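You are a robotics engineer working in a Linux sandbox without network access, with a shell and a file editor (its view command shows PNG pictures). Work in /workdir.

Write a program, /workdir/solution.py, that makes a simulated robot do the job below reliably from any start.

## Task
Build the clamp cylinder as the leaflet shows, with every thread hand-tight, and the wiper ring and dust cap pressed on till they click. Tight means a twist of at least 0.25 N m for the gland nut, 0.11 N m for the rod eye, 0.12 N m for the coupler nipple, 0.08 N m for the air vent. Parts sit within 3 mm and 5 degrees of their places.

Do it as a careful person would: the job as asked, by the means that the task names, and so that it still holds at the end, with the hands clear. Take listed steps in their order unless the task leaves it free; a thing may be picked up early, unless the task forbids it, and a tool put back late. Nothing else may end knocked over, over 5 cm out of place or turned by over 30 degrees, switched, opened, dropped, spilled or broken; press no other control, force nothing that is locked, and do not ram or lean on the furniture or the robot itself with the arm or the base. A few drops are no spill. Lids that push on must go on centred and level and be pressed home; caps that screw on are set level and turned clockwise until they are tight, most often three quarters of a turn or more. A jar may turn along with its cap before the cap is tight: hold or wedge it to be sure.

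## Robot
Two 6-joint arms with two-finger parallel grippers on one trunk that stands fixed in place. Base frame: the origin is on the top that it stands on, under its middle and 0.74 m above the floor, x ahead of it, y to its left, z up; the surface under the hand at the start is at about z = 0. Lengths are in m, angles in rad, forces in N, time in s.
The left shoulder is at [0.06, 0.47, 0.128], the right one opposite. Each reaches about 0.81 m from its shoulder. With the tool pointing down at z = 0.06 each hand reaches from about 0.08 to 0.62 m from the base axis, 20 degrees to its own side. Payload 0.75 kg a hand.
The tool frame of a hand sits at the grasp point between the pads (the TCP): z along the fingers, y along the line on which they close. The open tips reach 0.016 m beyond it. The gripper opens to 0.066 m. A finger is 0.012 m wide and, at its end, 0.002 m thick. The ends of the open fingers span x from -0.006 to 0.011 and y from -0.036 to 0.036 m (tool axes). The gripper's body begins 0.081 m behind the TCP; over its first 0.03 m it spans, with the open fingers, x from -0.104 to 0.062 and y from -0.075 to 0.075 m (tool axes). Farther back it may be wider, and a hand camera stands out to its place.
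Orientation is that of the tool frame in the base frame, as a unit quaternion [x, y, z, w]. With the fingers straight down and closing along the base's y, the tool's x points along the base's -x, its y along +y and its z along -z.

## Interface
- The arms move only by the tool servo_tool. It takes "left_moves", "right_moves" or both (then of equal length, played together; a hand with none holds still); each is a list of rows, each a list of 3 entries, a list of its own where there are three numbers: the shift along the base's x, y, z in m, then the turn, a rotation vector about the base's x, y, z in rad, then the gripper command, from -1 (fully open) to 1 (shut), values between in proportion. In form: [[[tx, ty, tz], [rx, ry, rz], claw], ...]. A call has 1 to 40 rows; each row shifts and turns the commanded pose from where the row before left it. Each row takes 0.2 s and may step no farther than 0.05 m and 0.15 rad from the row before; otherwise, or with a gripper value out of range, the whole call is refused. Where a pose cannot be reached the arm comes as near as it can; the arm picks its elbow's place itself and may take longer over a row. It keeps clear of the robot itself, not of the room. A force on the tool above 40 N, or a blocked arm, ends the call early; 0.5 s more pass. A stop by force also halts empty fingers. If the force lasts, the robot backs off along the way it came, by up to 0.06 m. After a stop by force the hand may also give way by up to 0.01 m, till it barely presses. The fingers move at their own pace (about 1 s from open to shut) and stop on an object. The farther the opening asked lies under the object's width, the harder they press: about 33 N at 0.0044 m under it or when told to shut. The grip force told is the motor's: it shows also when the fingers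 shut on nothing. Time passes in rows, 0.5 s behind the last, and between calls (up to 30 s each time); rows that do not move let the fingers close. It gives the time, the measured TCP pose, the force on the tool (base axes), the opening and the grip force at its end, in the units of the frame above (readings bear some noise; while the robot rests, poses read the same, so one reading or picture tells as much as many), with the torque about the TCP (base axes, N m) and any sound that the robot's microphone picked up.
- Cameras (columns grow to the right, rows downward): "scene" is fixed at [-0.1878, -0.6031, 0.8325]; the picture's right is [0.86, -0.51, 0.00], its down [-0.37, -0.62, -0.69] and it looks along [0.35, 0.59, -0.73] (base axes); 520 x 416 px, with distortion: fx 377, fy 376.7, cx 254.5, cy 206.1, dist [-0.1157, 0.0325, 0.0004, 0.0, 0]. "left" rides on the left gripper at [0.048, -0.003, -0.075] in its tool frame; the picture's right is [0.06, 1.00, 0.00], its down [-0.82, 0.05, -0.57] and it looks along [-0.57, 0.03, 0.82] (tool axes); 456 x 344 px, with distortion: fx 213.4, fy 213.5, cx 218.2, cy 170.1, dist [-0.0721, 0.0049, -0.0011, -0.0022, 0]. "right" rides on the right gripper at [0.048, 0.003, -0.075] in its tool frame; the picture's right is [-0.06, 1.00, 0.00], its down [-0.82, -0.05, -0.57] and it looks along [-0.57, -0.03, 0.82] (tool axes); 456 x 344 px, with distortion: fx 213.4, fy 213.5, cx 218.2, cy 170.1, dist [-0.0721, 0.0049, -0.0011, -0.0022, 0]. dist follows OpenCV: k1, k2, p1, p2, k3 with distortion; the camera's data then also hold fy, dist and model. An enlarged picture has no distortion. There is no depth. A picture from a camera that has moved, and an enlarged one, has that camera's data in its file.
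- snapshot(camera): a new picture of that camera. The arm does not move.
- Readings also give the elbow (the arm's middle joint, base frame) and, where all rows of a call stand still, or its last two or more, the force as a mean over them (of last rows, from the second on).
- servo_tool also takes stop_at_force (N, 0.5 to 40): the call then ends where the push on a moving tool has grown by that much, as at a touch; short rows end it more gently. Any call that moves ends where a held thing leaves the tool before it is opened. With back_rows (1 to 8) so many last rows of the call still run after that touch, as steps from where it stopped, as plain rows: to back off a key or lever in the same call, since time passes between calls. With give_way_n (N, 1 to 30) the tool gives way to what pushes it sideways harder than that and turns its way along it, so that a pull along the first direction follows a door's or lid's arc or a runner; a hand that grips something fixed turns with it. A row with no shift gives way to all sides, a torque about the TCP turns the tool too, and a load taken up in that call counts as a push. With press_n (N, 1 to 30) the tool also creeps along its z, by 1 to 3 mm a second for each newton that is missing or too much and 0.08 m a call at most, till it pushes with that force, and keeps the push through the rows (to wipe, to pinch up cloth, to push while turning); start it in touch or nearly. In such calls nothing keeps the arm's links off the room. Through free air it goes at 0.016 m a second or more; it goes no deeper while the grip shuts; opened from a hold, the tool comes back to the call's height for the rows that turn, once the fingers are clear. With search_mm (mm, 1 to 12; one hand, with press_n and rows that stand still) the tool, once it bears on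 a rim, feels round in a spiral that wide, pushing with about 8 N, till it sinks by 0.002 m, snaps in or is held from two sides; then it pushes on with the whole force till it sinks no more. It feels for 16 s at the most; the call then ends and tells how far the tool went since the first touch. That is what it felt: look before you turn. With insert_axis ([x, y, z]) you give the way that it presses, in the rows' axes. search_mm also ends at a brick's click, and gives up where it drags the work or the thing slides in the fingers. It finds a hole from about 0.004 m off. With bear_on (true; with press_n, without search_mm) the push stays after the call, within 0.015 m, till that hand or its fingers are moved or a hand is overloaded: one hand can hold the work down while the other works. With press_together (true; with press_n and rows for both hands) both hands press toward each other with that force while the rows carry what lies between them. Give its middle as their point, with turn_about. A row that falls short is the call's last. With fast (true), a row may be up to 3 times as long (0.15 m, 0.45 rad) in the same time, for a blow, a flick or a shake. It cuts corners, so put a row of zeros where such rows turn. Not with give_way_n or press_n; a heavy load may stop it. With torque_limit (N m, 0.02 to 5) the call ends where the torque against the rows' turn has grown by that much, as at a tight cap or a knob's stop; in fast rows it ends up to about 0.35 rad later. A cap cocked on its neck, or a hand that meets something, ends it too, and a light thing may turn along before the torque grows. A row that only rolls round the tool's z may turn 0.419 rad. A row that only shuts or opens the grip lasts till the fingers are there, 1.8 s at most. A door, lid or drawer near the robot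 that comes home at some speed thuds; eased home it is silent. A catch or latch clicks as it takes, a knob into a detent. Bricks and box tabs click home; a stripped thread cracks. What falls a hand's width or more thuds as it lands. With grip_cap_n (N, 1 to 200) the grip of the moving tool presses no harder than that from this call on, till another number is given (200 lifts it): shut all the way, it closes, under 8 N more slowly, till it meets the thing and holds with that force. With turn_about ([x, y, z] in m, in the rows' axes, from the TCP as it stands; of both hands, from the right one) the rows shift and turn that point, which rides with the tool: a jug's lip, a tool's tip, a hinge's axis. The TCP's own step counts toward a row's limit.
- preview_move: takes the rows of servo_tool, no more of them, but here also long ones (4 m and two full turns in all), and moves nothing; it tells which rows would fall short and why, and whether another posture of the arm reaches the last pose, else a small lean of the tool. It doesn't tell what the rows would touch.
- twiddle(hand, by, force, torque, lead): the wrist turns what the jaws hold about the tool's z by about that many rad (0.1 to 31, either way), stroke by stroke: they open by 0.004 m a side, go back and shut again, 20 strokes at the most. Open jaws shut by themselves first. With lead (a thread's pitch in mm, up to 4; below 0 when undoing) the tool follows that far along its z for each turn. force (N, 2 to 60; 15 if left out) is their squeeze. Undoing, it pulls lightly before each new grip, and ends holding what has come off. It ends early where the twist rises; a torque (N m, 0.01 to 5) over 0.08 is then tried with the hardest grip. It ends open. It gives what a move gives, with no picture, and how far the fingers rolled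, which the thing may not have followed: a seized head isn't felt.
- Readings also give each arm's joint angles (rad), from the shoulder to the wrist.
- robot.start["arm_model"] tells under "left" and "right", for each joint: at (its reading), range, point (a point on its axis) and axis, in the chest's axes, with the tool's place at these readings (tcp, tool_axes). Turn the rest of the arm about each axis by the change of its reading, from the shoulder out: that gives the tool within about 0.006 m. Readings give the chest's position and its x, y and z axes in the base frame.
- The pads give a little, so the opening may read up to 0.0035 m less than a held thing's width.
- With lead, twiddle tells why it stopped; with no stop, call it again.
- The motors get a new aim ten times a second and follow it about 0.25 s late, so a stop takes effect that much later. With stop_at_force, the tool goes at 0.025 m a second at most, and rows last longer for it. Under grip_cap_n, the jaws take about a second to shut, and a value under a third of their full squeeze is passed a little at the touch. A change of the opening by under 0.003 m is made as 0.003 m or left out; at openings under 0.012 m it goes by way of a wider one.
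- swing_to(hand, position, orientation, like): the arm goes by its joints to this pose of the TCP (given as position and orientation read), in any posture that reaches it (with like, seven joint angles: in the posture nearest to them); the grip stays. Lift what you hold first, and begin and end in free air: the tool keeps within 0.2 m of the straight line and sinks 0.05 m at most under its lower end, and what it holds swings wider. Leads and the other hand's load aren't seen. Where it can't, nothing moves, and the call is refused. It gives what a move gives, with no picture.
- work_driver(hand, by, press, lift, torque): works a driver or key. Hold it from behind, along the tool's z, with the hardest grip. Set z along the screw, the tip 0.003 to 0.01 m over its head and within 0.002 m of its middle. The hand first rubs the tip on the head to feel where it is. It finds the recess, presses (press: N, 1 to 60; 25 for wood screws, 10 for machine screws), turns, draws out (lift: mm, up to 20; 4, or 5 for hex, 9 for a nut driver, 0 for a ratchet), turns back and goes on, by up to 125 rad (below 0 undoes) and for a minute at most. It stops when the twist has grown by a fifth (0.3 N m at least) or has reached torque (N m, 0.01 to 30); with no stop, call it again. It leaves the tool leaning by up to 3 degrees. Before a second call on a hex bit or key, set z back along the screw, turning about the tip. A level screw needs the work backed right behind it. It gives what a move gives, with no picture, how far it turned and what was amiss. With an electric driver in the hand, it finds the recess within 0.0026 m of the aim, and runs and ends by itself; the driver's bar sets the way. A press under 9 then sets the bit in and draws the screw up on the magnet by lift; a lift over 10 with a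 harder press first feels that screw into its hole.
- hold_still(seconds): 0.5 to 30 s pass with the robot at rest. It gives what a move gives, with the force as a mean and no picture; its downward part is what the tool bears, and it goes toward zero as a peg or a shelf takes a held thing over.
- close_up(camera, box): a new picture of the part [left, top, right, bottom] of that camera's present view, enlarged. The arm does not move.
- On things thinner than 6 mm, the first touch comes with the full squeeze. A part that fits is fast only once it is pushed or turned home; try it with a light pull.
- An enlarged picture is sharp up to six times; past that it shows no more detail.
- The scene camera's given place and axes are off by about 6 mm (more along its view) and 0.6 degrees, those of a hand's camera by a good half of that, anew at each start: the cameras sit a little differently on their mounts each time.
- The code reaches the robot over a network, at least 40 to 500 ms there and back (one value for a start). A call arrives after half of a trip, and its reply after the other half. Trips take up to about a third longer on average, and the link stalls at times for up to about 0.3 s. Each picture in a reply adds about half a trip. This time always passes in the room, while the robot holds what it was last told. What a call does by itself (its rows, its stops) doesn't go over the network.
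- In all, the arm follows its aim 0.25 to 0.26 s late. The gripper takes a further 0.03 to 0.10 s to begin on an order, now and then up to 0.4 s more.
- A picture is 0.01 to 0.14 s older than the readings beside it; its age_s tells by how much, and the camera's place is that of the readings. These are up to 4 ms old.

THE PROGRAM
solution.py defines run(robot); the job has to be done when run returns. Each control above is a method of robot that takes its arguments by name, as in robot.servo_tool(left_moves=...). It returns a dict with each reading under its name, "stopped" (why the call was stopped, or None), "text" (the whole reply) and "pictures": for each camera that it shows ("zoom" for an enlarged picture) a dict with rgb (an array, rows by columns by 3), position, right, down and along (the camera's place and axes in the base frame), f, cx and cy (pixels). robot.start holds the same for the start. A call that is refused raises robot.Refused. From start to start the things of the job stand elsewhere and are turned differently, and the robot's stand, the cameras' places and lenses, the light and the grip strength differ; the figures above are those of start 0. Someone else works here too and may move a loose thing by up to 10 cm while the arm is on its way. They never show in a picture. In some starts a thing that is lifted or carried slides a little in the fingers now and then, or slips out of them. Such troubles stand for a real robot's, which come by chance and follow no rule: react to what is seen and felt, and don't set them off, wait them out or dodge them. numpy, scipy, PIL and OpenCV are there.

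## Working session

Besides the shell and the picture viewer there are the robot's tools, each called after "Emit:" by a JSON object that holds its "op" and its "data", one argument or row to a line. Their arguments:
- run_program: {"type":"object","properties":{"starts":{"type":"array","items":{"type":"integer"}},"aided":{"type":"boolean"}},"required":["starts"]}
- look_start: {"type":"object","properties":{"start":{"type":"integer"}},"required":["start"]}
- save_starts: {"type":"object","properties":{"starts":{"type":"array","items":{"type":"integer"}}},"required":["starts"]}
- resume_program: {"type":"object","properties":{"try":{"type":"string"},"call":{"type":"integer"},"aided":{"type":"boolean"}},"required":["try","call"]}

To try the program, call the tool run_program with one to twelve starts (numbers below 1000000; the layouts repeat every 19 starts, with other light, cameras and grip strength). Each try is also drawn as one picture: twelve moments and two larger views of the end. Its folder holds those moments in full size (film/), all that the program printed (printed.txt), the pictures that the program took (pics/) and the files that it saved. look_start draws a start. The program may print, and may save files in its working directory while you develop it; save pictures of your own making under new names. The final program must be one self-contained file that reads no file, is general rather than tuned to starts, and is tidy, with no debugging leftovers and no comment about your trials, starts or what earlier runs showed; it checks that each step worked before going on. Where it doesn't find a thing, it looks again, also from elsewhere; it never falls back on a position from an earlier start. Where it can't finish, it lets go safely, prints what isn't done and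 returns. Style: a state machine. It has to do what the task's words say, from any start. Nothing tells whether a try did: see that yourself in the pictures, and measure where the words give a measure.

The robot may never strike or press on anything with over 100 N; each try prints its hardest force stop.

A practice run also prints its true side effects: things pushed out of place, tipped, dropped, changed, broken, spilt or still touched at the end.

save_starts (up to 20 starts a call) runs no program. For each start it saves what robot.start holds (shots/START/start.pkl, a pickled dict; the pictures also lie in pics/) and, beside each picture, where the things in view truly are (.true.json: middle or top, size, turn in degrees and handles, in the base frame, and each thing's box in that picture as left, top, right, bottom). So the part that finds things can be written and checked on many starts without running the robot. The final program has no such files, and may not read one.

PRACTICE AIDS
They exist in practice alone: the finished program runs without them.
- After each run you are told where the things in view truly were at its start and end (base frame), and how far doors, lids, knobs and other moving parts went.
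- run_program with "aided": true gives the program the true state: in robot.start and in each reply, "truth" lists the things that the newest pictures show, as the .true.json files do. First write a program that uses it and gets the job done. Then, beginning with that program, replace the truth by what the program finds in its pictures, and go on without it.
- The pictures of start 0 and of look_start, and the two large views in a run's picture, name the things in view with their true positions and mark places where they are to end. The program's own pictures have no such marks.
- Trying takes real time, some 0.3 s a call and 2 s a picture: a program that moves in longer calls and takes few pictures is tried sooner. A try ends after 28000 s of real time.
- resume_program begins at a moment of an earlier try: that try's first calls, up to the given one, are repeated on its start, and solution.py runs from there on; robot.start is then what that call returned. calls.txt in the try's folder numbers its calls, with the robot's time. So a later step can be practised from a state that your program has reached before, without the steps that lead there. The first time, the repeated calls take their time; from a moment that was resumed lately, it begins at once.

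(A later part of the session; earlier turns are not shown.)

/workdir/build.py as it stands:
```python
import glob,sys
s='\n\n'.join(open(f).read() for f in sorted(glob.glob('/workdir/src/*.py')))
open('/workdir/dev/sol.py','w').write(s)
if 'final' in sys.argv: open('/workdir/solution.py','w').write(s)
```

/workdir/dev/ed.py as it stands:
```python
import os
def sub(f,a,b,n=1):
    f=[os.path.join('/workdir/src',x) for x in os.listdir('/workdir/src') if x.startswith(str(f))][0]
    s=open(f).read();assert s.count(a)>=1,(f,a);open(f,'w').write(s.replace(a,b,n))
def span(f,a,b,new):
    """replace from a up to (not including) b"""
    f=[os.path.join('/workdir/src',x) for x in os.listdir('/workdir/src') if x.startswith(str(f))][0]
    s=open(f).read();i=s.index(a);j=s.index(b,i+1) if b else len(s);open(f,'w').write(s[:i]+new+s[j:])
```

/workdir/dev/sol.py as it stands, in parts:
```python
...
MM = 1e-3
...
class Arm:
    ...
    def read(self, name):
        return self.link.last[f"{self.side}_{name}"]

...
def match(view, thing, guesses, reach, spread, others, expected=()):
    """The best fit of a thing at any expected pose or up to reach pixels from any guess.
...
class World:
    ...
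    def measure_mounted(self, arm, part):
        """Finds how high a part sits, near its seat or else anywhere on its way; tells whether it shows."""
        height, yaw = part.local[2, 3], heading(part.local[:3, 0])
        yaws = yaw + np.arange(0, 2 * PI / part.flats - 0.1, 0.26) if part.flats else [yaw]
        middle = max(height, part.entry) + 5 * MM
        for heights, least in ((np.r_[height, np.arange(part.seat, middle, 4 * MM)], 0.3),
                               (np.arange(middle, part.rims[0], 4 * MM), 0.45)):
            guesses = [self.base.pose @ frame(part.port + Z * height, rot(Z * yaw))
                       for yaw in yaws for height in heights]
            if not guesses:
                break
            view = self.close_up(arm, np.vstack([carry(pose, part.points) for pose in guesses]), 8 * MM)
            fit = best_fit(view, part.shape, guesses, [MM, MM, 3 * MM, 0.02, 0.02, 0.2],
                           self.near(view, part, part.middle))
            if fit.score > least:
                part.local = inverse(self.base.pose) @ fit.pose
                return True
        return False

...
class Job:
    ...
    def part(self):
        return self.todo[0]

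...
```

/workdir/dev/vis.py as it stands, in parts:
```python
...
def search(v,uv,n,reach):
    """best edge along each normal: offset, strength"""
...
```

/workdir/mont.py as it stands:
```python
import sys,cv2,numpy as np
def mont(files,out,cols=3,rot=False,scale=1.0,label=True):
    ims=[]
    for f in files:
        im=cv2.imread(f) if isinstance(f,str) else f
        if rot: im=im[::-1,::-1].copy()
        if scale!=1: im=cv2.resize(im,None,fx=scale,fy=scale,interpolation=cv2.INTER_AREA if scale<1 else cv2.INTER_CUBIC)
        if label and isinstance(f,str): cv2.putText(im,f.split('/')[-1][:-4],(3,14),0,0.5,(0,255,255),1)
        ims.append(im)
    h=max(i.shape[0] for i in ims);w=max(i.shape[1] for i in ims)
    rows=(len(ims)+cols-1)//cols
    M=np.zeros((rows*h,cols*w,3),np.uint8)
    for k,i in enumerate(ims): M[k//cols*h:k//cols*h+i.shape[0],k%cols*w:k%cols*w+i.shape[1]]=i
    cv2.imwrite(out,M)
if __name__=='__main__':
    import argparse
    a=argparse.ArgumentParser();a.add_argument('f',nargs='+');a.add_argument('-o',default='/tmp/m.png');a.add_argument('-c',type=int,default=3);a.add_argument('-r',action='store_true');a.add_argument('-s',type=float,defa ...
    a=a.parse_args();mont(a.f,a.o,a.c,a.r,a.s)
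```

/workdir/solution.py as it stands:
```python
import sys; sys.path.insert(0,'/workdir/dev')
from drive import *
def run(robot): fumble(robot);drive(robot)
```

```bash
cd /workdir; sed -n 1488,1600p runs/052_start74/dbg.txt | cut -c1-200 | grep -E "MOUNTED|==|TROUBLE|press"; grep -h "MOUNTED" runs/051_*/dbg.txt runs/049_*/dbg.txt | sed -E 's/^ +[0-9]+ MOUNTED //' | awk '{print}' | sed -E 's/ n \[.*//' | python3 -c "
import sys,re,collections
D=collections.defaultdict(list)
for l in sys.stdin:
    m=re.match(r'(.*) (True|False) e \[(.*)\]',l)
    if m: D[m[1],m[2]].append(max(eval('['+m[3]+']')))
import numpy as np
for k,v in D.items(): print(k,len(v),np.percentile(v,[0,5,25,50,100]).round(2))
"; python3 mont.py runs/052_start74/v_1059_mounted_wiper_ring.png runs/052_start74/v_1073_mounted_wiper_ring.png runs/052_start74/v_1116_mounted_wiper_ring.png $(ls runs/051_start61/v_*mounted_wiper* runs/051_start62/v_*mounted_wiper* runs/051_start65/v_*mounted_wiper*) -c 3 -s 0.9 -o /tmp/a.png
```

```text
!! TROUBLE choose the wiper ring is nowhere to be seen
== recover wiper ring call 1053 t1824 [307.9 -70.2 135. ] tilt 0.0
== check wiper ring call 1055 t1829 [307.9 -70.2 135. ] tilt 0.0
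   1059 MOUNTED wiper ring True e [0.34, 0.35, 0.34, 0.12] n [150, 144] [ -0.3   0.6 131. ] axis [  -1.8    2.7 1000. ] change [-0.3  0.6 -4.  -2.7 -1.8 -0.2]
== tamp wiper ring call 1059 t1836 [307.4 -70.6 131. ] tilt 0.2
   1063 t1842 servo r 6 {'press_n': 10} [313.1 -73.2 154.2] F -0 -1 13 Tz -0.02 roll 0.04 gap 23.1 0   
   1064 t1844 servo r 6 {'press_n': 15} [313.  -73.3 154.2] F 0 -1 18 Tz -0.03 roll 0.04 gap 23.1 0   
   1065 t1846 servo r 6 {'press_n': 20} [313.  -73.4 154.2] F -1 -2 24 Tz -0.07 roll 0.04 gap 23.1 0   
   1066 t1848 servo r 6 {'press_n': 25} [312.9 -73.5 154.2] F -3 -4 28 Tz -0.09 roll 0.04 gap 23.1 0   
   1067 t1849 servo r 6 {'press_n': 30} [312.9 -73.6 154.2] F -4 -5 34 Tz -0.05 roll 0.04 gap 23.1 0   
== check wiper ring call 1070 t1853 [307.4 -70.6 131. ] tilt 0.2
   1073 MOUNTED wiper ring True e [0.35, 0.35, 0.34, 0.17] n [143, 143] [ -0.   -0.  129.3] axis [   0.7   -0.4 1000. ] change [ 0.3 -0.6 -1.7  3.1  2.6  0. ]
== tamp wiper ring call 1073 t1855 [307.9 -70.  129.3] tilt 0.0
   1077 t1862 servo r 6 {'press_n': 10} [313.7 -72.4 154.3] F -0 -0 14 Tz 0.1 roll 0.037 gap 23.1 0   
   1078 t1863 servo r 6 {'press_n': 15} [313.6 -72.5 154.3] F -1 -1 17 Tz 0.04 roll 0.037 gap 23.1 0   
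   1079 t1865 servo r 6 {'press_n': 20} [313.6 -72.7 154.3] F -2 -2 23 Tz 0.03 roll 0.037 gap 23.1 0   
   1080 t1867 servo r 6 {'press_n': 25} [313.6 -72.8 154.3] F -4 -5 29 Tz -0.01 roll 0.038 gap 23.1 0   
   1081 t1869 servo r 6 {'press_n': 30} [313.6 -72.8 154.3] F -4 -5 34 Tz 0.02 roll 0.038 gap 23.1 0   
== check wiper ring call 1084 t1873 [307.9 -70.  129.3] tilt 0.0
   1087 MOUNTED wiper ring True e [0.33, 0.35, 0.33, 0.15] n [140, 143] [  0.1  -0.1 128.9] axis [   0.2   -1.4 1000. ] change [ 0.1 -0.1 -0.4  1.  -0.6 -0.1]
== tamp wiper ring call 1087 t1875 [308.1 -69.9 128.9] tilt 0.1
   1091 t1882 servo r 6 {'press_n': 10} [314.  -72.1 154.2] F 0 2 14 Tz -0.11 roll 0.038 gap 23.1 0   
   1092 t1884 servo r 6 {'press_n': 15} [313.9 -72.2 154.3] F 0 1 17 Tz -0.12 roll 0.038 gap 23.1 0   
   1093 t1885 servo r 6 {'press_n': 20} [313.8 -72.3 154.3] F -1 -2 24 Tz -0.11 roll 0.038 gap 23.1 0   
   1094 t1887 servo r 6 {'press_n': 25} [313.8 -72.4 154.3] F -3 -4 28 Tz -0.12 roll 0.038 gap 23.1 0   
   1095 t1889 servo r 6 {'press_n': 30} [313.8 -72.5 154.3] F -4 -5 34 Tz -0.13 roll 0.04 gap 23.1 1   
== check wiper ring call 1098 t1893 [308.1 -69.9 128.9] tilt 0.1
   1101 MOUNTED wiper ring True e [0.36, 0.35, 0.32, 0.17] n [141, 144] [  0.2  -0.2 128.4] axis [  -1.5   -3.1 1000. ] change [ 0.1 -0.1 -0.6  1.7 -1.7 -0.1]
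== tamp wiper ring call 1101 t1895 [308.3 -69.2 128.4] tilt 0.2
   1106 t1902 servo r 6 {'press_n': 10} [315.  -71.6 154.1] F -0 -0 13 Tz 0.0 roll 0.038 gap 22.9 0   
   1107 t1904 servo r 6 {'press_n': 15} [315.  -71.7 154.1] F 0 -1 17 Tz -0.01 roll 0.038 gap 22.9 0   
   1108 t1906 servo r 6 {'press_n': 20} [314.9 -71.8 154.1] F -1 -3 23 Tz -0.04 roll 0.038 gap 22.9 0   
   1109 t1908 servo r 6 {'press_n': 25} [314.9 -71.9 154.1] F -2 -4 29 Tz -0.05 roll 0.038 gap 22.9 0   
   1110 t1909 servo r 6 {'press_n': 30} [314.9 -71.9 154.1] F -4 -6 34 Tz -0.01 roll 0.038 gap 22.9 0   
== check wiper ring call 1113 t1913 [308.3 -69.2 128.4] tilt 0.2
   1116 MOUNTED wiper ring True e [0.34, 0.34, 0.35, 0.17] n [144, 144] [  0.   -0.1 128.8] axis [  -1.6    1.5 1000. ] change [-0.1  0.1  0.4 -4.6 -0.1  0.1]
== choose rod eye call 1116 t1915 [ 120.  -118.7   14.1] tilt 97.0
== pick rod eye call 1116 t1915 [ 120.  -118.7   14.1] tilt 97.0
== set_down rod eye call 1126 t1936 [ 119.8 -115.    54.9] tilt 95.9
== choose rod eye call 1136 t1952 [139.4  66.8   0. ] tilt 0.0
== pick rod eye call 1136 t1952 [139.4  66.8   0. ] tilt 0.0
('air vent', 'True') 179 [0.58 0.65 0.72 0.76 0.82]
('coupler nipple', 'True') 85 [0.6  0.61 0.66 0.69 0.78]
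('dust cap', 'True') 14 [0.77 0.78 0.81 0.85 0.88]
('piston rod', 'True') 14 [0.63 0.64 0.66 0.68 0.74]
('stop tube', 'True') 14 [0.58 0.59 0.64 0.68 0.77]
('return spring', 'True') 14 [0.45 0.45 0.49 0.52 0.63]
('guide bush', 'True') 14 [0.68 0.71 0.79 0.83 0.88]
('rod seal', 'True') 16 [0.7  0.73 0.83 0.87 0.91]
('gland nut', 'True') 65 [0.71 0.72 0.77 0.79 0.87]
('wiper ring', 'True') 17 [0.63 0.65 0.69 0.72 0.8 ]
('rod eye', 'True') 113 [0.4  0.58 0.62 0.66 0.76]
('air vent', 'False') 4 [-0.01 -0.01 -0.01  0.    0.05]
('rod seal', 'False') 4 [0.16 0.16 0.16 0.16 0.19]
```

View /tmp/a.png

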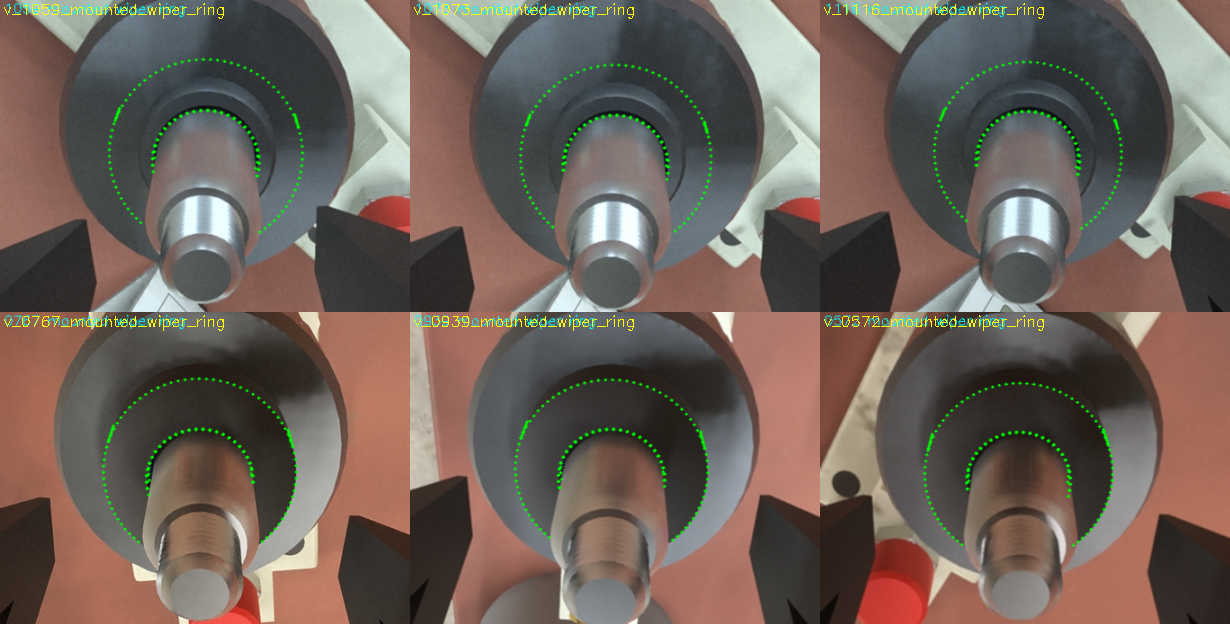

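```bash
cd /workdir; ls runs/052_start74 | grep -v -E "^v_|^ck_" ; ls runs/052_start74/film | tail -4; python3 - <<'E'
import glob
print(open('/workdir/runs/052_start74/calls.txt').read()[:300])
E
cat dev/t24.py; ls runs/052_start74/pics | tail -5
```

```text
calls.txt
dbg.txt
film
film.png
fits.pkl
log.pkl
pics
printed.txt
solution.py
08_1279s.png
09_1582s.png
10_1947s.png
11_2308s.png
1 4.0 s servo_tool
2 8.0 s servo_tool
3 11.8 s servo_tool
4 11.8 s snapshot
5 12.0 s close_up
6 12.9 s close_up
7 13.3 s close_up
8 14.6 s close_up
9 15.7 s close_up
10 19.5 s servo_tool
11 19.6 s snapshot
12 19.8 s close_up
13 21.0 s close_up
14 21.7 s close_up
15 22.8 s close_up
16 23.1 s close_up
import pickle,glob,sys,numpy as np,sol
from sol import *
from harness import mm
def ck(p):
    n,job,nm=pickle.load(open(sorted(glob.glob(f'/workdir/runs/{p}*'))[0],'rb'));return job
def show(job):
    for t in job.world.things: print(t.name, None if t.pose is None else (mm(t.middle),round(np.degrees(heading(t.pose[:3,0]))),round(np.degrees(angle_between(t.pose[:3,2],Z)))))
    print('leaflet',mm(job.world.leaflet[:3,3]),np.degrees(heading(job.world.leaflet[:3,0])))
if __name__=='__main__': show(ck(sys.argv[1]))
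987_zoom.png
994_zoom.json
994_zoom.png
996_zoom.json
996_zoom.png
```

View /workdir/runs/052_start74/film.png

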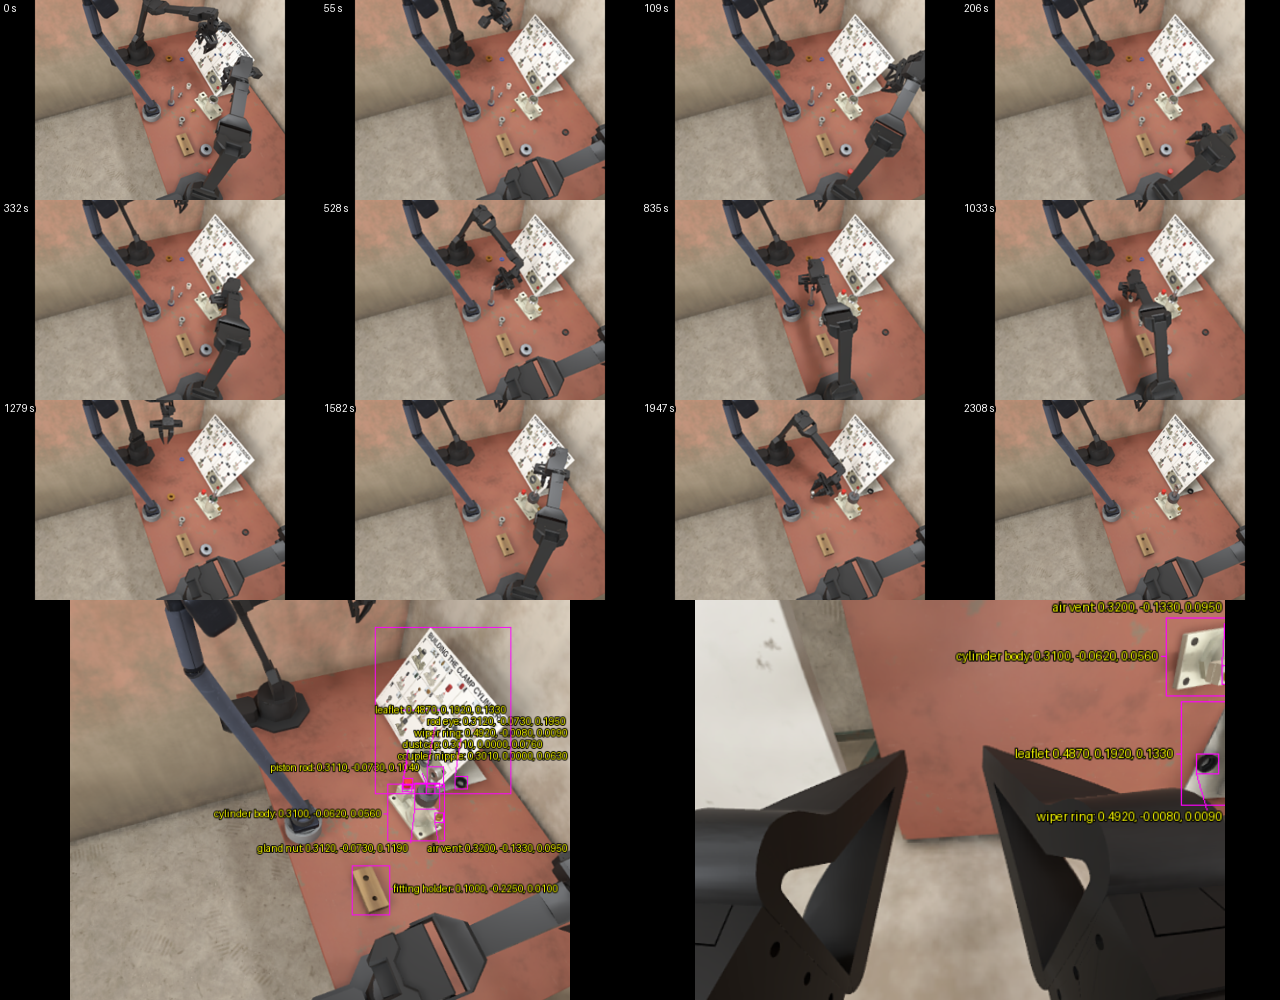

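```bash
cd /workdir; ls runs/052_start74/pics | grep -v zoom | grep png | awk -F_ '$1>976 && $1<1055' | sort -n | head -40 | tr '\n' ' '
```

```text
983_right.png 1040_right.png 1043_right.png 1046_right.png 1051_left.png 1054_left.png 
```

```bash
cd /workdir/dev; python3 - <<'E'
from ed import *
sub(65,'''        for heights, least in ((np.r_[height, np.arange(part.seat, middle, 4 * MM)], 0.3),
                               (np.arange(middle, part.rims[0], 4 * MM), 0.45)):''','''        least = 0.6 * part.clarity.min()
        for heights, least in ((np.r_[height, np.arange(part.seat, middle, 4 * MM)], least),
                               (np.arange(middle, part.rims[0], 4 * MM), max(least, 0.45))):''')
E
cd ..; python3 build.py;  grep -h "MOUNTED rod eye" runs/051_*/dbg.txt runs/049_*/dbg.txt | python3 -c "
import sys,re
for l in sys.stdin:
    m=re.search(r' e \[(.*?)\]',l)
    if max(eval('['+m[1]+']'))<.57: print(l[:260])
"; grep -E "FUMBLE|TROUBLE|^==|plan " runs/052_start75/dbg.txt | cut -c1-150 | tail -70 | head -50; ls runs/052_start75/ck*| tail -25 | head -12
```

```text
   983 MOUNTED rod eye True e [0.4, 0.4, 0.41, 0.4, 0.32, 0.32, 0.32, 0.29, 0.14, 0.15, 0.15, 0.13, 0.19, 0.16, 0.19, 0.17, 0.15, 0.13] n [262, 261] [ -0.3   0.8 175.3] axis [   5.3    3.3 1000. ] change [ -0.3   0.8   1.9  -8.6 -31.  -75.7]

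   1041 MOUNTED rod eye True e [0.41, 0.41, 0.4, 0.36, 0.32, 0.33, 0.4, 0.27, 0.14, 0.14, 0.15, 0.11, 0.19, 0.19, 0.18, 0.03, 0.12, 0.12] n [256, 256] [ -0.2   0.8 171.8] axis [   9.1    3.4 1000. ] change [ -0.2   0.8   1.  -15.3  -4.6 -74.5]

   880 MOUNTED rod eye True e [0.4, 0.39, 0.4, 0.35, 0.29, 0.29, 0.33, 0.35, 0.13, 0.12, 0.15, 0.14, 0.21, 0.22, 0.21, 0.15, 0.13, 0.11, 0.12, 0.03, 0.16, 0.15, 0.16, 0.11, 0.12, 0.12, 0.15, 0.15, 0.16, 0.17, 0.19, 0.17, 0.12, 0.08, 0.1, 0.08, 0.08, 0.08, 0.07
FUMBLE coupler nipple row 14 of 18 [ 81.1 186.2 120.4] rel [-228.7  179.8  120.4]
!! TROUBLE set_down fumbled
== recover coupler nipple call 200 t413 [ 71.1 203.6 120.1] tilt 89.7
== choose coupler nipple call 202 t416 
   plan left yaw 2.43 lean -0.6 turn 0.0 ease -1.15 gap 60.0 mounts False cpu 55.7
== pick coupler nipple call 281 t602 [-48.3  31.4  11. ] tilt 90.0
== set_down coupler nipple call 292 t628 [-47.3  35.8  42.9] tilt 88.9
== choose coupler nipple call 304 t666 [  0.7 157.4  11. ] tilt 90.0
   plan left yaw -1.04 lean 0.87 turn 1.6 ease 0.56 gap 45.4 mounts False cpu 0.6
== pick coupler nipple call 304 t666 [  0.7 157.4  11. ] tilt 90.0
== set_down coupler nipple call 312 t681 [  2.1 160.5  52.9] tilt 102.1
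!! TROUBLE set_down no room to set the coupler nipple down
== recover coupler nipple call 312 t681 [  2.1 160.5  52.9] tilt 102.1
== set_down coupler nipple call 313 t686 [  1.8 160.4  67.3] tilt 101.8
!! TROUBLE set_down no room to set the coupler nipple down
== recover coupler nipple call 313 t686 [  1.8 160.4  67.3] tilt 101.8
== set_down coupler nipple call 314 t688 [  4.  160.5  82.9] tilt 102.2
!! TROUBLE set_down no room to set the coupler nipple down
== recover coupler nipple call 314 t688 [  4.  160.5  82.9] tilt 102.2
== set_down coupler nipple call 315 t691 [  2.2 160.3  97.4] tilt 102.0
!! TROUBLE set_down no room to set the coupler nipple down
== recover coupler nipple call 315 t691 [  2.2 160.3  97.4] tilt 102.0
== set_down coupler nipple call 316 t693 [  3.  160.6 113.2] tilt 102.0
!! TROUBLE set_down no room to set the coupler nipple down
== recover coupler nipple call 316 t693 [  3.  160.6 113.2] tilt 102.0
== set_down coupler nipple call 317 t695 [  1.3 160.1 126.9] tilt 101.6
!! TROUBLE set_down no room to set the coupler nipple down
== recover coupler nipple call 317 t695 [  1.3 160.1 126.9] tilt 101.6
== set_down coupler nipple call 318 t697 [  2.9 159.7 143.5] tilt 101.8
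!! TROUBLE set_down no room to set the coupler nipple down
== recover coupler nipple call 318 t697 [  2.9 159.7 143.5] tilt 101.8
== set_down coupler nipple call 319 t700 [  3.1 158.9 157.6] tilt 102.2
!! TROUBLE set_down no room to set the coupler nipple down
== recover coupler nipple call 319 t700 [  3.1 158.9 157.6] tilt 102.2
== set_down coupler nipple call 320 t702 [  2.  159.3 172.7] tilt 101.9
!! TROUBLE set_down no room to set the coupler nipple down
== recover coupler nipple call 320 t702 [  2.  159.3 172.7] tilt 101.9
== set_down coupler nipple call 321 t704 [  3.4 159.9 186.2] tilt 102.1
!! TROUBLE set_down no room to set the coupler nipple down
== recover coupler nipple call 321 t704 [  3.4 159.9 186.2] tilt 102.1
== set_down coupler nipple call 322 t706 [  3.4 159.5 200.8] tilt 102.1
!! TROUBLE set_down no room to set the coupler nipple down
== recover coupler nipple call 322 t706 [  3.4 159.5 200.8] tilt 102.1
== set_down coupler nipple call 323 t708 [  2.5 158.9 216.2] tilt 101.9
!! TROUBLE set_down no room to set the coupler nipple down
== recover coupler nipple call 323 t708 [  2.5 158.9 216.2] tilt 101.9
== set_down coupler nipple call 324 t711 [  2.3 159.6 232.2] tilt 101.8
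!! TROUBLE set_down no room to set the coupler nipple down
== recover coupler nipple call 324 t711 [  2.3 159.6 232.2] tilt 101.8
== set_down coupler nipple call 325 t713 [  3.3 160.6 246.2] tilt 102.0
runs/052_start75/ck_0188_choose_nipple.pkl
runs/052_start75/ck_0197_set_down_nipple.pkl
runs/052_start75/ck_0202_choose_nipple.pkl
runs/052_start75/ck_0292_set_down_nipple.pkl
runs/052_start75/ck_0304_choose_nipple.pkl
runs/052_start75/ck_0312_set_down_nipple.pkl
runs/052_start75/ck_0313_set_down_nipple.pkl
runs/052_start75/ck_0314_set_down_nipple.pkl
runs/052_start75/ck_0315_set_down_nipple.pkl
runs/052_start75/ck_0316_set_down_nipple.pkl
runs/052_start75/ck_0317_set_down_nipple.pkl
runs/052_start75/ck_0318_set_down_nipple.pkl
```

```bash
cd /workdir; grep -l "983 MOUNTED rod eye True e .0.4" runs/0{49,51}*/dbg.txt; grep -l "880 MOUNTED rod eye True e .0.4" runs/0{49,51}*/dbg.txt; f=$(dirname $(grep -l "983 MOUNTED rod eye True e .0.4" runs/0{49,51}*/dbg.txt)); g=$(dirname $(grep -l "880 MOUNTED rod eye True e .0.4" runs/0{49,51}*/dbg.txt)); python3 mont.py $f/v_0983_mounted_rod_eye.png $f/v_1041_mounted_rod_eye.png $g/v_0880_mounted_rod_eye.png runs/052_start75/v_0311_held*  runs/052_start75/v_0312_held* -c 3 -s 0.9 -o /tmp/a.png; grep -B8 -A6 "983 MOUNTED rod eye" $f/dbg.txt | cut -c1-170;  grep -A14 "== pick coupler nipple call 304" runs/052_start75/dbg.txt | cut -c1-200
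```

```text
runs/051_start62/dbg.txt
runs/049_start39/dbg.txt
   977 t1711 servo l 39 {'torque_limit': 0.135, 'press_n': 10.0} [ 12.8 154.4 212.8] F -1 -1 11 Tz 0.12 roll -2.648 gap 16.0 25   
   978 t1713 servo l 8 {'stop_at_force': 1} [ 13.  154.7 212.8] F -0 0 3 Tz 0.06 roll -2.653 gap 16.0 25 stopped in row 3 (left hand): the force on the tool changed by as
== let_go rod eye call 978 t1713 [ 11.4 155.1 173.4] tilt 2.1
   979 t1715 servo l 2  [ 12.7 154.8 212.8] F -1 -1 0 Tz 0.08 roll -2.653 gap 31.8 0   
   980 t1717 servo l 7  [ 13.1 155.  246.5] F -0 4 -3 Tz 0.06 roll -2.653 gap 31.8 0   
== check rod eye call 980 t1717 [ 12.2 156.4 173.4] tilt 2.1
   981 t1720 servo l 8  [ 13.3 154.5 247.3] F 1 3 -3 Tz -0.08 roll 0.482 gap 31.8 0   
   zoom 982 cylinder body q1.10 e0.83 n147 [ 12.6 167.4  56.9] [ 0.3 -0.3  0.4  2.4 -5.5 -1.6]
   983 MOUNTED rod eye True e [0.4, 0.4, 0.41, 0.4, 0.32, 0.32, 0.32, 0.29, 0.14, 0.15, 0.15, 0.13, 0.19, 0.16, 0.19, 0.17, 0.15, 0.13] n [262, 261] [ -0.3   0.8 175.3] a
== regrip rod eye call 983 t1720 [ 11.6 155.8 175.3] tilt 0.4
   984 t1724 servo l 3  [ 12.3 150.2 233.3] F -0 -0 2 Tz 0.09 roll 0.417 gap 31.8 0   
   985 t1725 servo l 2  [ 14.1 152.7 221.4] F -1 -4 2 Tz 0.06 roll 0.4 gap 31.8 0   
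   986 t1726 servo l 1  [ 14.2 153.  215.9] F -0 -4 3 Tz -0.06 roll 0.4 gap 31.8 0   
     settled True [ 0.4  0.1  5.4  2.4  1.8 -4.6] -> [ 0.5  0.5 -0.1  3.2  1.6 -4.4] in 1
   987 t1728 servo l 2 {'grip_cap_n': 200} [ 13.5 152.6 215.6] F 0 -2 1 Tz -0.01 roll 0.403 gap 16.0 25   
== pick coupler nipple call 304 t666 [  0.7 157.4  11. ] tilt 90.0
   305 t673 servo l 23  [-34.4 174.4  65.9] F -2 -0 4 Tz 0.05 roll 2.323 gap 45.2 0   
   zoom 306 coupler nipple q0.67 e0.21 n244 [ -7.4 172.3  11.3] 
   307 t675 servo l 4  [-34.9 176.3  32.4] F -2 0 4 Tz 0.08 roll 2.515 gap 45.2 0   
   308 t677 servo l 2  [-33.7 177.2  21.9] F -2 -1 3 Tz 0.0 roll 2.576 gap 45.2 0   
   309 t678 servo l 1  [-33.7 177.2  18.1] F -2 -0 2 Tz 0.04 roll 2.602 gap 45.2 0   
     settled True [0.4 0.  3.4 0.9 0.1 4.2] -> [ 0.4 -0.3 -0.1 -1.2 -0.3  4.8] in 1
   310 t679 servo l 2 {'grip_cap_n': 200} [-34.3 177.2  17.8] F -3 0 -0 Tz 0.03 roll 2.602 gap 24.1 27   
   311 t681 servo l 8  [-31.7 177.4  58.4] F 0 1 -6 Tz -0.11 roll 2.36 gap 24.1 28   
   312 HELD coupler nipple True e [0.25, 0.18, 0.32, 0.28, 0.22, 0.21, 0.36, 0.27, 0.07, 0.04, 0.33, 0.27, 0.34, 0.33, 0.21, 0.16, 0.16, 0.1, 0.01, -0.03, 0.75] n [219, 226] [-10.    0.1  21.2] axis [
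== set_down coupler nipple call 312 t681 [  2.1 160.5  52.9] tilt 102.1
!! TROUBLE set_down no room to set the coupler nipple down
== recover coupler nipple call 312 t681 [  2.1 160.5  52.9] tilt 102.1
   313 t686 servo l 5  [-31.6 176.4  73.9] F -0 1 -4 Tz -0.01 roll 2.262 gap 24.1 28   
== set_down coupler nipple call 313 t686 [  1.8 160.4  67.3] tilt 101.8[ WARN:0@0.027] global loadsave.cpp:275 findDecoder imread_('runs/052_start75/v_0311_held*'): can't open/read file: check file path/integrity
Traceback (most recent call last):
  File "/workdir/mont.py", line 18, in <module>
    a=a.parse_args();mont(a.f,a.o,a.c,a.r,a.s)
                     ~~~~^^^^^^^^^^^^^^^^^^^^^
  File "/workdir/mont.py", line 7, in mont
    if scale!=1: im=cv2.resize(im,None,fx=scale,fy=scale,interpolation=cv2.INTER_AREA if scale<1 else cv2.INTER_CUBIC)
                    ~~~~~~~~~~^^^^^^^^^^^^^^^^^^^^^^^^^^^^^^^^^^^^^^^^^^^^^^^^^^^^^^^^^^^^^^^^^^^^^^^^^^^^^^^^^^^^^^^^
cv2.error: OpenCV(4.12.0) /io/opencv/modules/imgproc/src/resize.cpp:4208: error: (-215:Assertion failed) !ssize.empty() in function 'resize'
```

View /tmp/a.png

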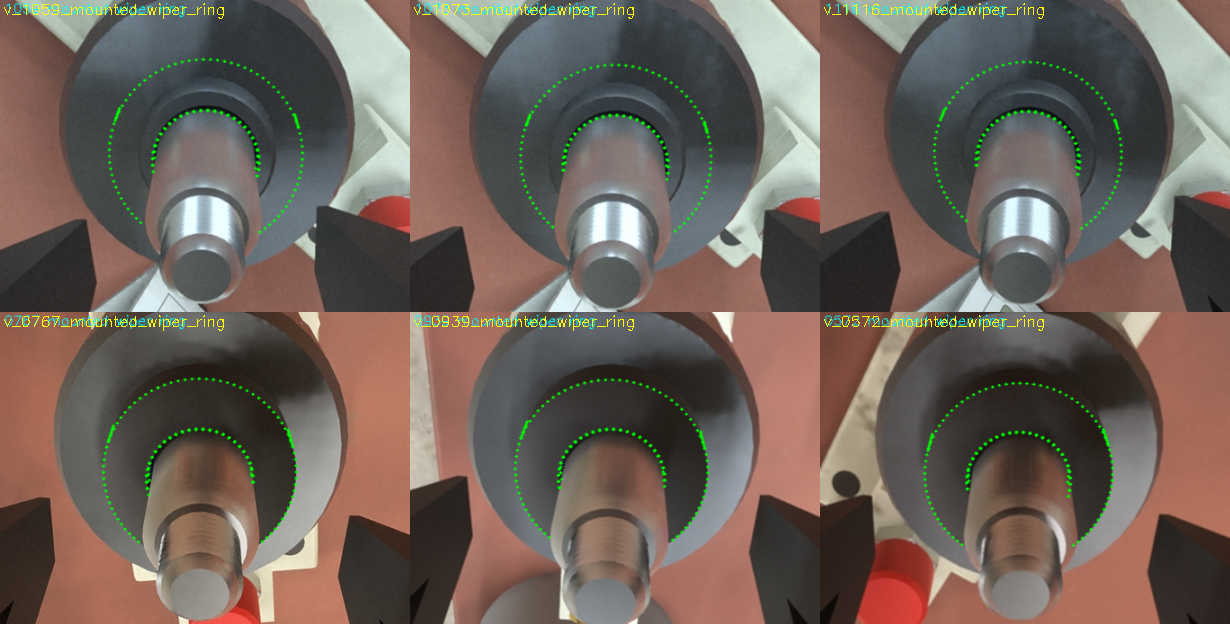

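```bash
cd /workdir; f=runs/051_start62; g=runs/049_start39; python3 mont.py $f/v_0983_mounted_rod_eye.png $f/v_1041_mounted_rod_eye.png $g/v_0880_mounted_rod_eye.png runs/052_start75/v_0306*  runs/052_start75/v_0312_held* runs/052_start75/v_030[34]* -c 3 -s 0.9 -o /tmp/a.png; grep -A14 "== set_down coupler nipple call 292" runs/052_start75/dbg.txt | cut -c1-200
```

```text
== set_down coupler nipple call 292 t628 [-47.3  35.8  42.9] tilt 88.9
   293 t647 servo l 31  [-27.5 157.1  47.2] F -1 -0 1 Tz 0.0 roll -0.4 gap 39.3 28   
   294 HELD coupler nipple False e [0.19, 0.1, 0.16, 0.08, 0.15, 0.11, 0.08, 0.07, 0.07, 0.13, 0.09, 0.07, 0.18, 0.13, 0.13, 0.12, 0.08, 0.04, 0.13, 0.15, 0.15, 0.19, 0.08, 0.03, 0.15, 0.13, 0.11, 0.0
   295 t656 servo l 3  [-24.6 160.2  30.7] F -1 -0 0 Tz -0.07 roll -0.396 gap 39.3 28   
   296 t657 servo l 2  [-24.6 160.4  23.5] F -0 -1 2 Tz -0.02 roll -0.387 gap 39.3 28   
     settled True [-0.2  0.3  1.9 -0.   0.6 -0.6] -> [-0.2  0.3  1.9 -0.   0.6 -0.6] in 0
   297 t658 servo l 1  [-24.7 160.1  21.3] F -1 -1 2 Tz 0.01 roll -0.387 gap 39.3 28   
   298 t659 servo l 1  [-24.  159.7  19.5] F -1 -2 2 Tz 0.02 roll -0.387 gap 39.3 28   
   299 t660 servo l 1  [-23.8 159.8  18.2] F 0 -0 2 Tz -0.03 roll -0.384 gap 39.3 28   
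   300 t661 servo l 1  [-23.9 159.7  17.7] F -1 -1 5 Tz 0.04 roll -0.382 gap 39.3 28   
   301 t662 servo l 1  [-23.9 159.7  17.7] F -2 -1 10 Tz -0.01 roll -0.38 gap 39.3 28   
   302 t663 servo l 2  [-24.4 159.8  14.8] F 1 -1 2 Tz 0.02 roll -0.377 gap 56.2 0   
   303 t666 servo l 8  [-23.  161.8  48.9] F 0 0 -4 Tz -0.07 roll -0.417 gap 56.2 0   
   zoom 304 coupler nipple q0.66 e0.17 n336 [-10.2 176.1  11.4] 
== choose coupler nipple call 304 t666 [  0.7 157.4  11. ] tilt 90.0[ WARN:0@0.025] global loadsave.cpp:275 findDecoder imread_('runs/052_start75/v_0306*'): can't open/read file: check file path/integrity
Traceback (most recent call last):
  File "/workdir/mont.py", line 18, in <module>
    a=a.parse_args();mont(a.f,a.o,a.c,a.r,a.s)
                     ~~~~^^^^^^^^^^^^^^^^^^^^^
  File "/workdir/mont.py", line 7, in mont
    if scale!=1: im=cv2.resize(im,None,fx=scale,fy=scale,interpolation=cv2.INTER_AREA if scale<1 else cv2.INTER_CUBIC)
                    ~~~~~~~~~~^^^^^^^^^^^^^^^^^^^^^^^^^^^^^^^^^^^^^^^^^^^^^^^^^^^^^^^^^^^^^^^^^^^^^^^^^^^^^^^^^^^^^^^^
cv2.error: OpenCV(4.12.0) /io/opencv/modules/imgproc/src/resize.cpp:4208: error: (-215:Assertion failed) !ssize.empty() in function 'resize'
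```

View /tmp/a.png

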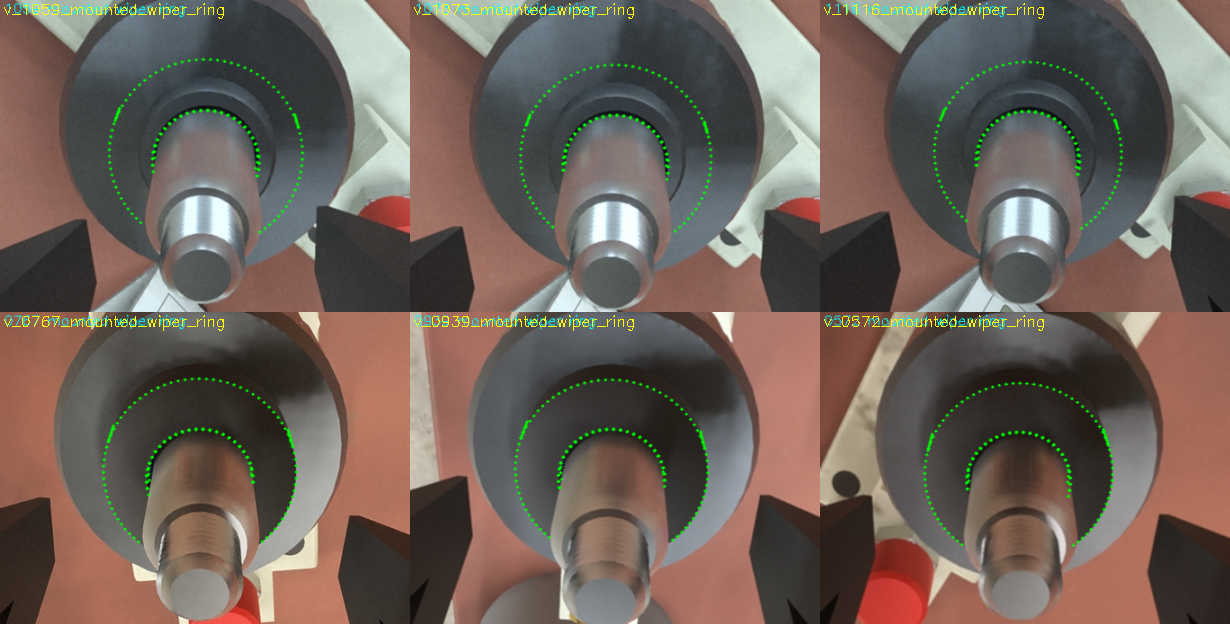

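```bash
cd /workdir; f=runs/051_start62; g=runs/049_start39; python3 mont.py $f/v_0983_mounted_rod_eye.png $f/v_1041_mounted_rod_eye.png $g/v_0880_mounted_rod_eye.png $(ls runs/052_start75/v_* | awk -F'v_' '$2+0>=278 && $2+0<=312') -c 4 -s 0.7 -o /tmp/b.png; grep -A14 "== pick coupler nipple call 281" runs/052_start75/dbg.txt | cut -c1-200; cat dev/harness.py | head -70
```

```text
== pick coupler nipple call 281 t602 [-48.3  31.4  11. ] tilt 90.0
   282 t607 servo r 10  [ 301.6 -471.3  307.5] F 4 0 3 Tz -0.1 roll 0.009 gap 33.3 0   
   283 t617 servo l 40  [-60.7  45.1 182.8] F -1 -1 2 Tz 0.0 roll -1.539 gap 60.2 0   
   284 t619 servo l 4  [-62.2  46.3  68.8] F -0 -1 3 Tz 0.0 roll -1.286 gap 60.2 0   
   zoom 285 coupler nipple q0.71 e0.20 n273 [-36.   45.5  11. ] 
   286 t621 servo l 4  [-64.8  42.9  35.7] F -1 -2 2 Tz 0.02 roll -1.229 gap 60.2 0   
   287 t622 servo l 2  [-62.7  45.6  26.4] F -1 -1 3 Tz 0.03 roll -1.211 gap 60.2 0   
   288 t623 servo l 1  [-61.1  46.6  22.6] F -1 -1 2 Tz -0.01 roll -1.19 gap 60.2 0   
   289 t624 servo l 1  [-62.3  45.4  21.9] F 1 1 1 Tz 0.02 roll -1.187 gap 60.2 0   
     settled True [ 0.2  0.1  3.9  6.4 -0.4  0.5] -> [ 0.9 -0.4 -0.5 -2.9 -0.9 -2.2] in 2
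   290 t626 servo l 2 {'grip_cap_n': 200} [-62.5  45.   22. ] F 2 -0 -0 Tz -0.09 roll -1.183 gap 39.3 28   
   291 t628 servo l 8  [-60.   48.5  55.1] F 0 0 -4 Tz -0.01 roll -1.278 gap 39.3 28   
   292 HELD coupler nipple False e [0.19, 0.11, 0.15, 0.08, 0.04, 0.1, 0.07, 0.04, 0.07, 0.03, 0.13, 0.1, 0.21, 0.14, 0.14, 0.02, 0.1, 0.11, 0.08, 0.06, 0.18, 0.15, 0.07, 0.08, 0.12, 0.14, 0.06, 0.08,
== set_down coupler nipple call 292 t628 [-47.3  35.8  42.9] tilt 88.9
   293 t647 servo l 31  [-27.5 157.1  47.2] F -1 -0 1 Tz 0.0 roll -0.4 gap 39.3 28   
"""dev only: logs calls and pictures"""
import pickle,numpy as np,cv2,time
np.set_printoptions(precision=4,suppress=True,linewidth=200)
class Logged:
    def __init__(s,robot):
        s._r=robot;s.start=robot.start;s.Refused=robot.Refused;s.f=open('log.pkl','wb');s.n=0;s.put('start',{},robot.start)
    def put(s,name,a,r):
        r=dict(r)
        if r.get('pictures'):
            r['pictures']={k:dict(p,rgb=cv2.imencode('.png',np.asarray(p['rgb']))[1]) for k,p in r['pictures'].items()}
        pickle.dump((s.n,name,a,r),s.f);s.f.flush()
    def __getattr__(s,name):
        def f(**a):
            r=getattr(s._r,name)(**a);s.n+=1;s.put(name,a,r);return r
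        return f
def load(d):
    f=open(d+'/log.pkl','rb');out=[]
    while 1:
        try: e=pickle.load(f)
        except EOFError: return out
        for p in (e[3].get('pictures') or {}).values(): p['rgb']=cv2.imdecode(p['rgb'],1)
        out.append(e)
def spy_match(sol):
    m0=sol.match
    def m(view,thing,guesses,*a):
        f=m0(view,thing,guesses,*a)
        if view.f>220: print('   zoom',view.arm.link.robot.n,thing.name,'-' if f is None else f'q{f.quality:.2f} e{f.score:.2f} n{f.count} {sol.carry(f.pose,thing.centre).round(3)}')
        return f
    sol.match=m
def save(w,name,extra=None):
    r=w.link.robot;w.link.robot=None;pickle.dump((r.n,w,extra),open(f'ck_{name}_{r.n}.pkl','wb'));w.link.robot=r
def restore(robot,path):
    import glob
    n,w,extra=pickle.load(open(glob.glob('/workdir/runs/'+path+'*.pkl')[0],'rb'));w.link.robot=Logged(robot);w.link.robot.n=n;w.link.last.update(robot.start);return w
_log=None
def log(*a):
    global _log
    if _log is None: _log=open('dbg.txt','a')
    print(*a,file=_log,flush=True)
def _nm(sh):
    import sol
    for k,v in sol.SHAPES.items():
        if len(v)==len(sh) and all(abs(a.centre-b.centre).max()<2e-3 and abs(a.radius-b.radius)<2e-3 for a,b in zip(v,sh)): return k
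def mm(x): return (np.asarray(x)*1e3).round(1)
def shot(view,bodies,name,others=(),sc=1):
    with open('fits.pkl','ab') as f: pickle.dump(dict(name=name,jpg=cv2.imencode('.jpg',view.rgb,[1,97])[1],f=view.f,middle=view.middle,tool=view.tool,cam=view.pose,gap=view.gap,table=view.arm.table_colour,pose=bodies[0][1],others=[(_nm(sh),P) for sh,P in others]),f)
    im=cv2.resize(view.rgb[:,:,::-1].copy(),None,fx=sc,fy=sc)
    for sh,P in bodies:
        for u in view.outline(sh,P,others)[1]: cv2.circle(im,tuple(np.round(((u+.5)*sc-.5)*16).astype(int)),16,(0,255,0),-1,cv2.LINE_AA,4)
    cv2.putText(im,name,(4,14),0,.5,(255,255,0),1);cv2.imwrite(f'v_{name.replace(" ","_")}.png',im)
def spy(sol,draw=True):
    m0=sol.match
    def m(view,thing,guesses,reach,spread,others,*a,**k):
        guesses=list(guesses);f=m0(view,thing,guesses,reach,spread,others,*a,**k)
        if view.f>220:
            n=view.arm.link.robot.n
            log('   zoom',n,thing.name,'-' if f is None else f'q{f.quality:.2f} e{f.score:.2f} n{f.count} {mm(sol.carry(f.pose,thing.centre))}',mm(sol.difference(f.pose,guesses[0])) if f and len(guesses)==1 else '')
            if draw and len(guesses)==1: shot(view,[(thing.shape,f.pose if f else guesses[0])],f'{n:04d} {thing.name}',others)
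        return f
    sol.match=m
    c0=sol.Link.call
    def c(s,control,**a):
        r=c0(s,control,**a)
        if control not in('snapshot','close_up'):
            side=a.get('hand') or ('left' if 'left_moves' in a else 'right')
            log('  ',s.robot.n,f"t{r['time']:.0f}",control[:5],side[0],len(a.get(side+'_moves',[])),{k:v for k,v in a.items() if 'moves' not in k and k!='hand'} or '',mm(r[side+'_position']),'F',' '.join(f'{x:.0f}' for x in r[side+'_ft_force']),'Tz',r[side+'_ft_torque'][2],'roll',r[side+'_joint angles'][6],'gap',round(r[side+'_finger_gap']*1e3,1),round(r[side+'_grip_force']),r['stopped'] or '',' '.join(l for l in r['text'].split('\n') if not l.startswith(('time','left','right','chest','pictures','stopped','stops')) or 'out of reach' in l)[:300],{k:v for k,v in r.items() if not k.startswith(('left','right','chest','stopped')) and k not in('time','text','pictures','truth','stops so far','heard')} or '')
        return r
    sol.Link.call=c
```

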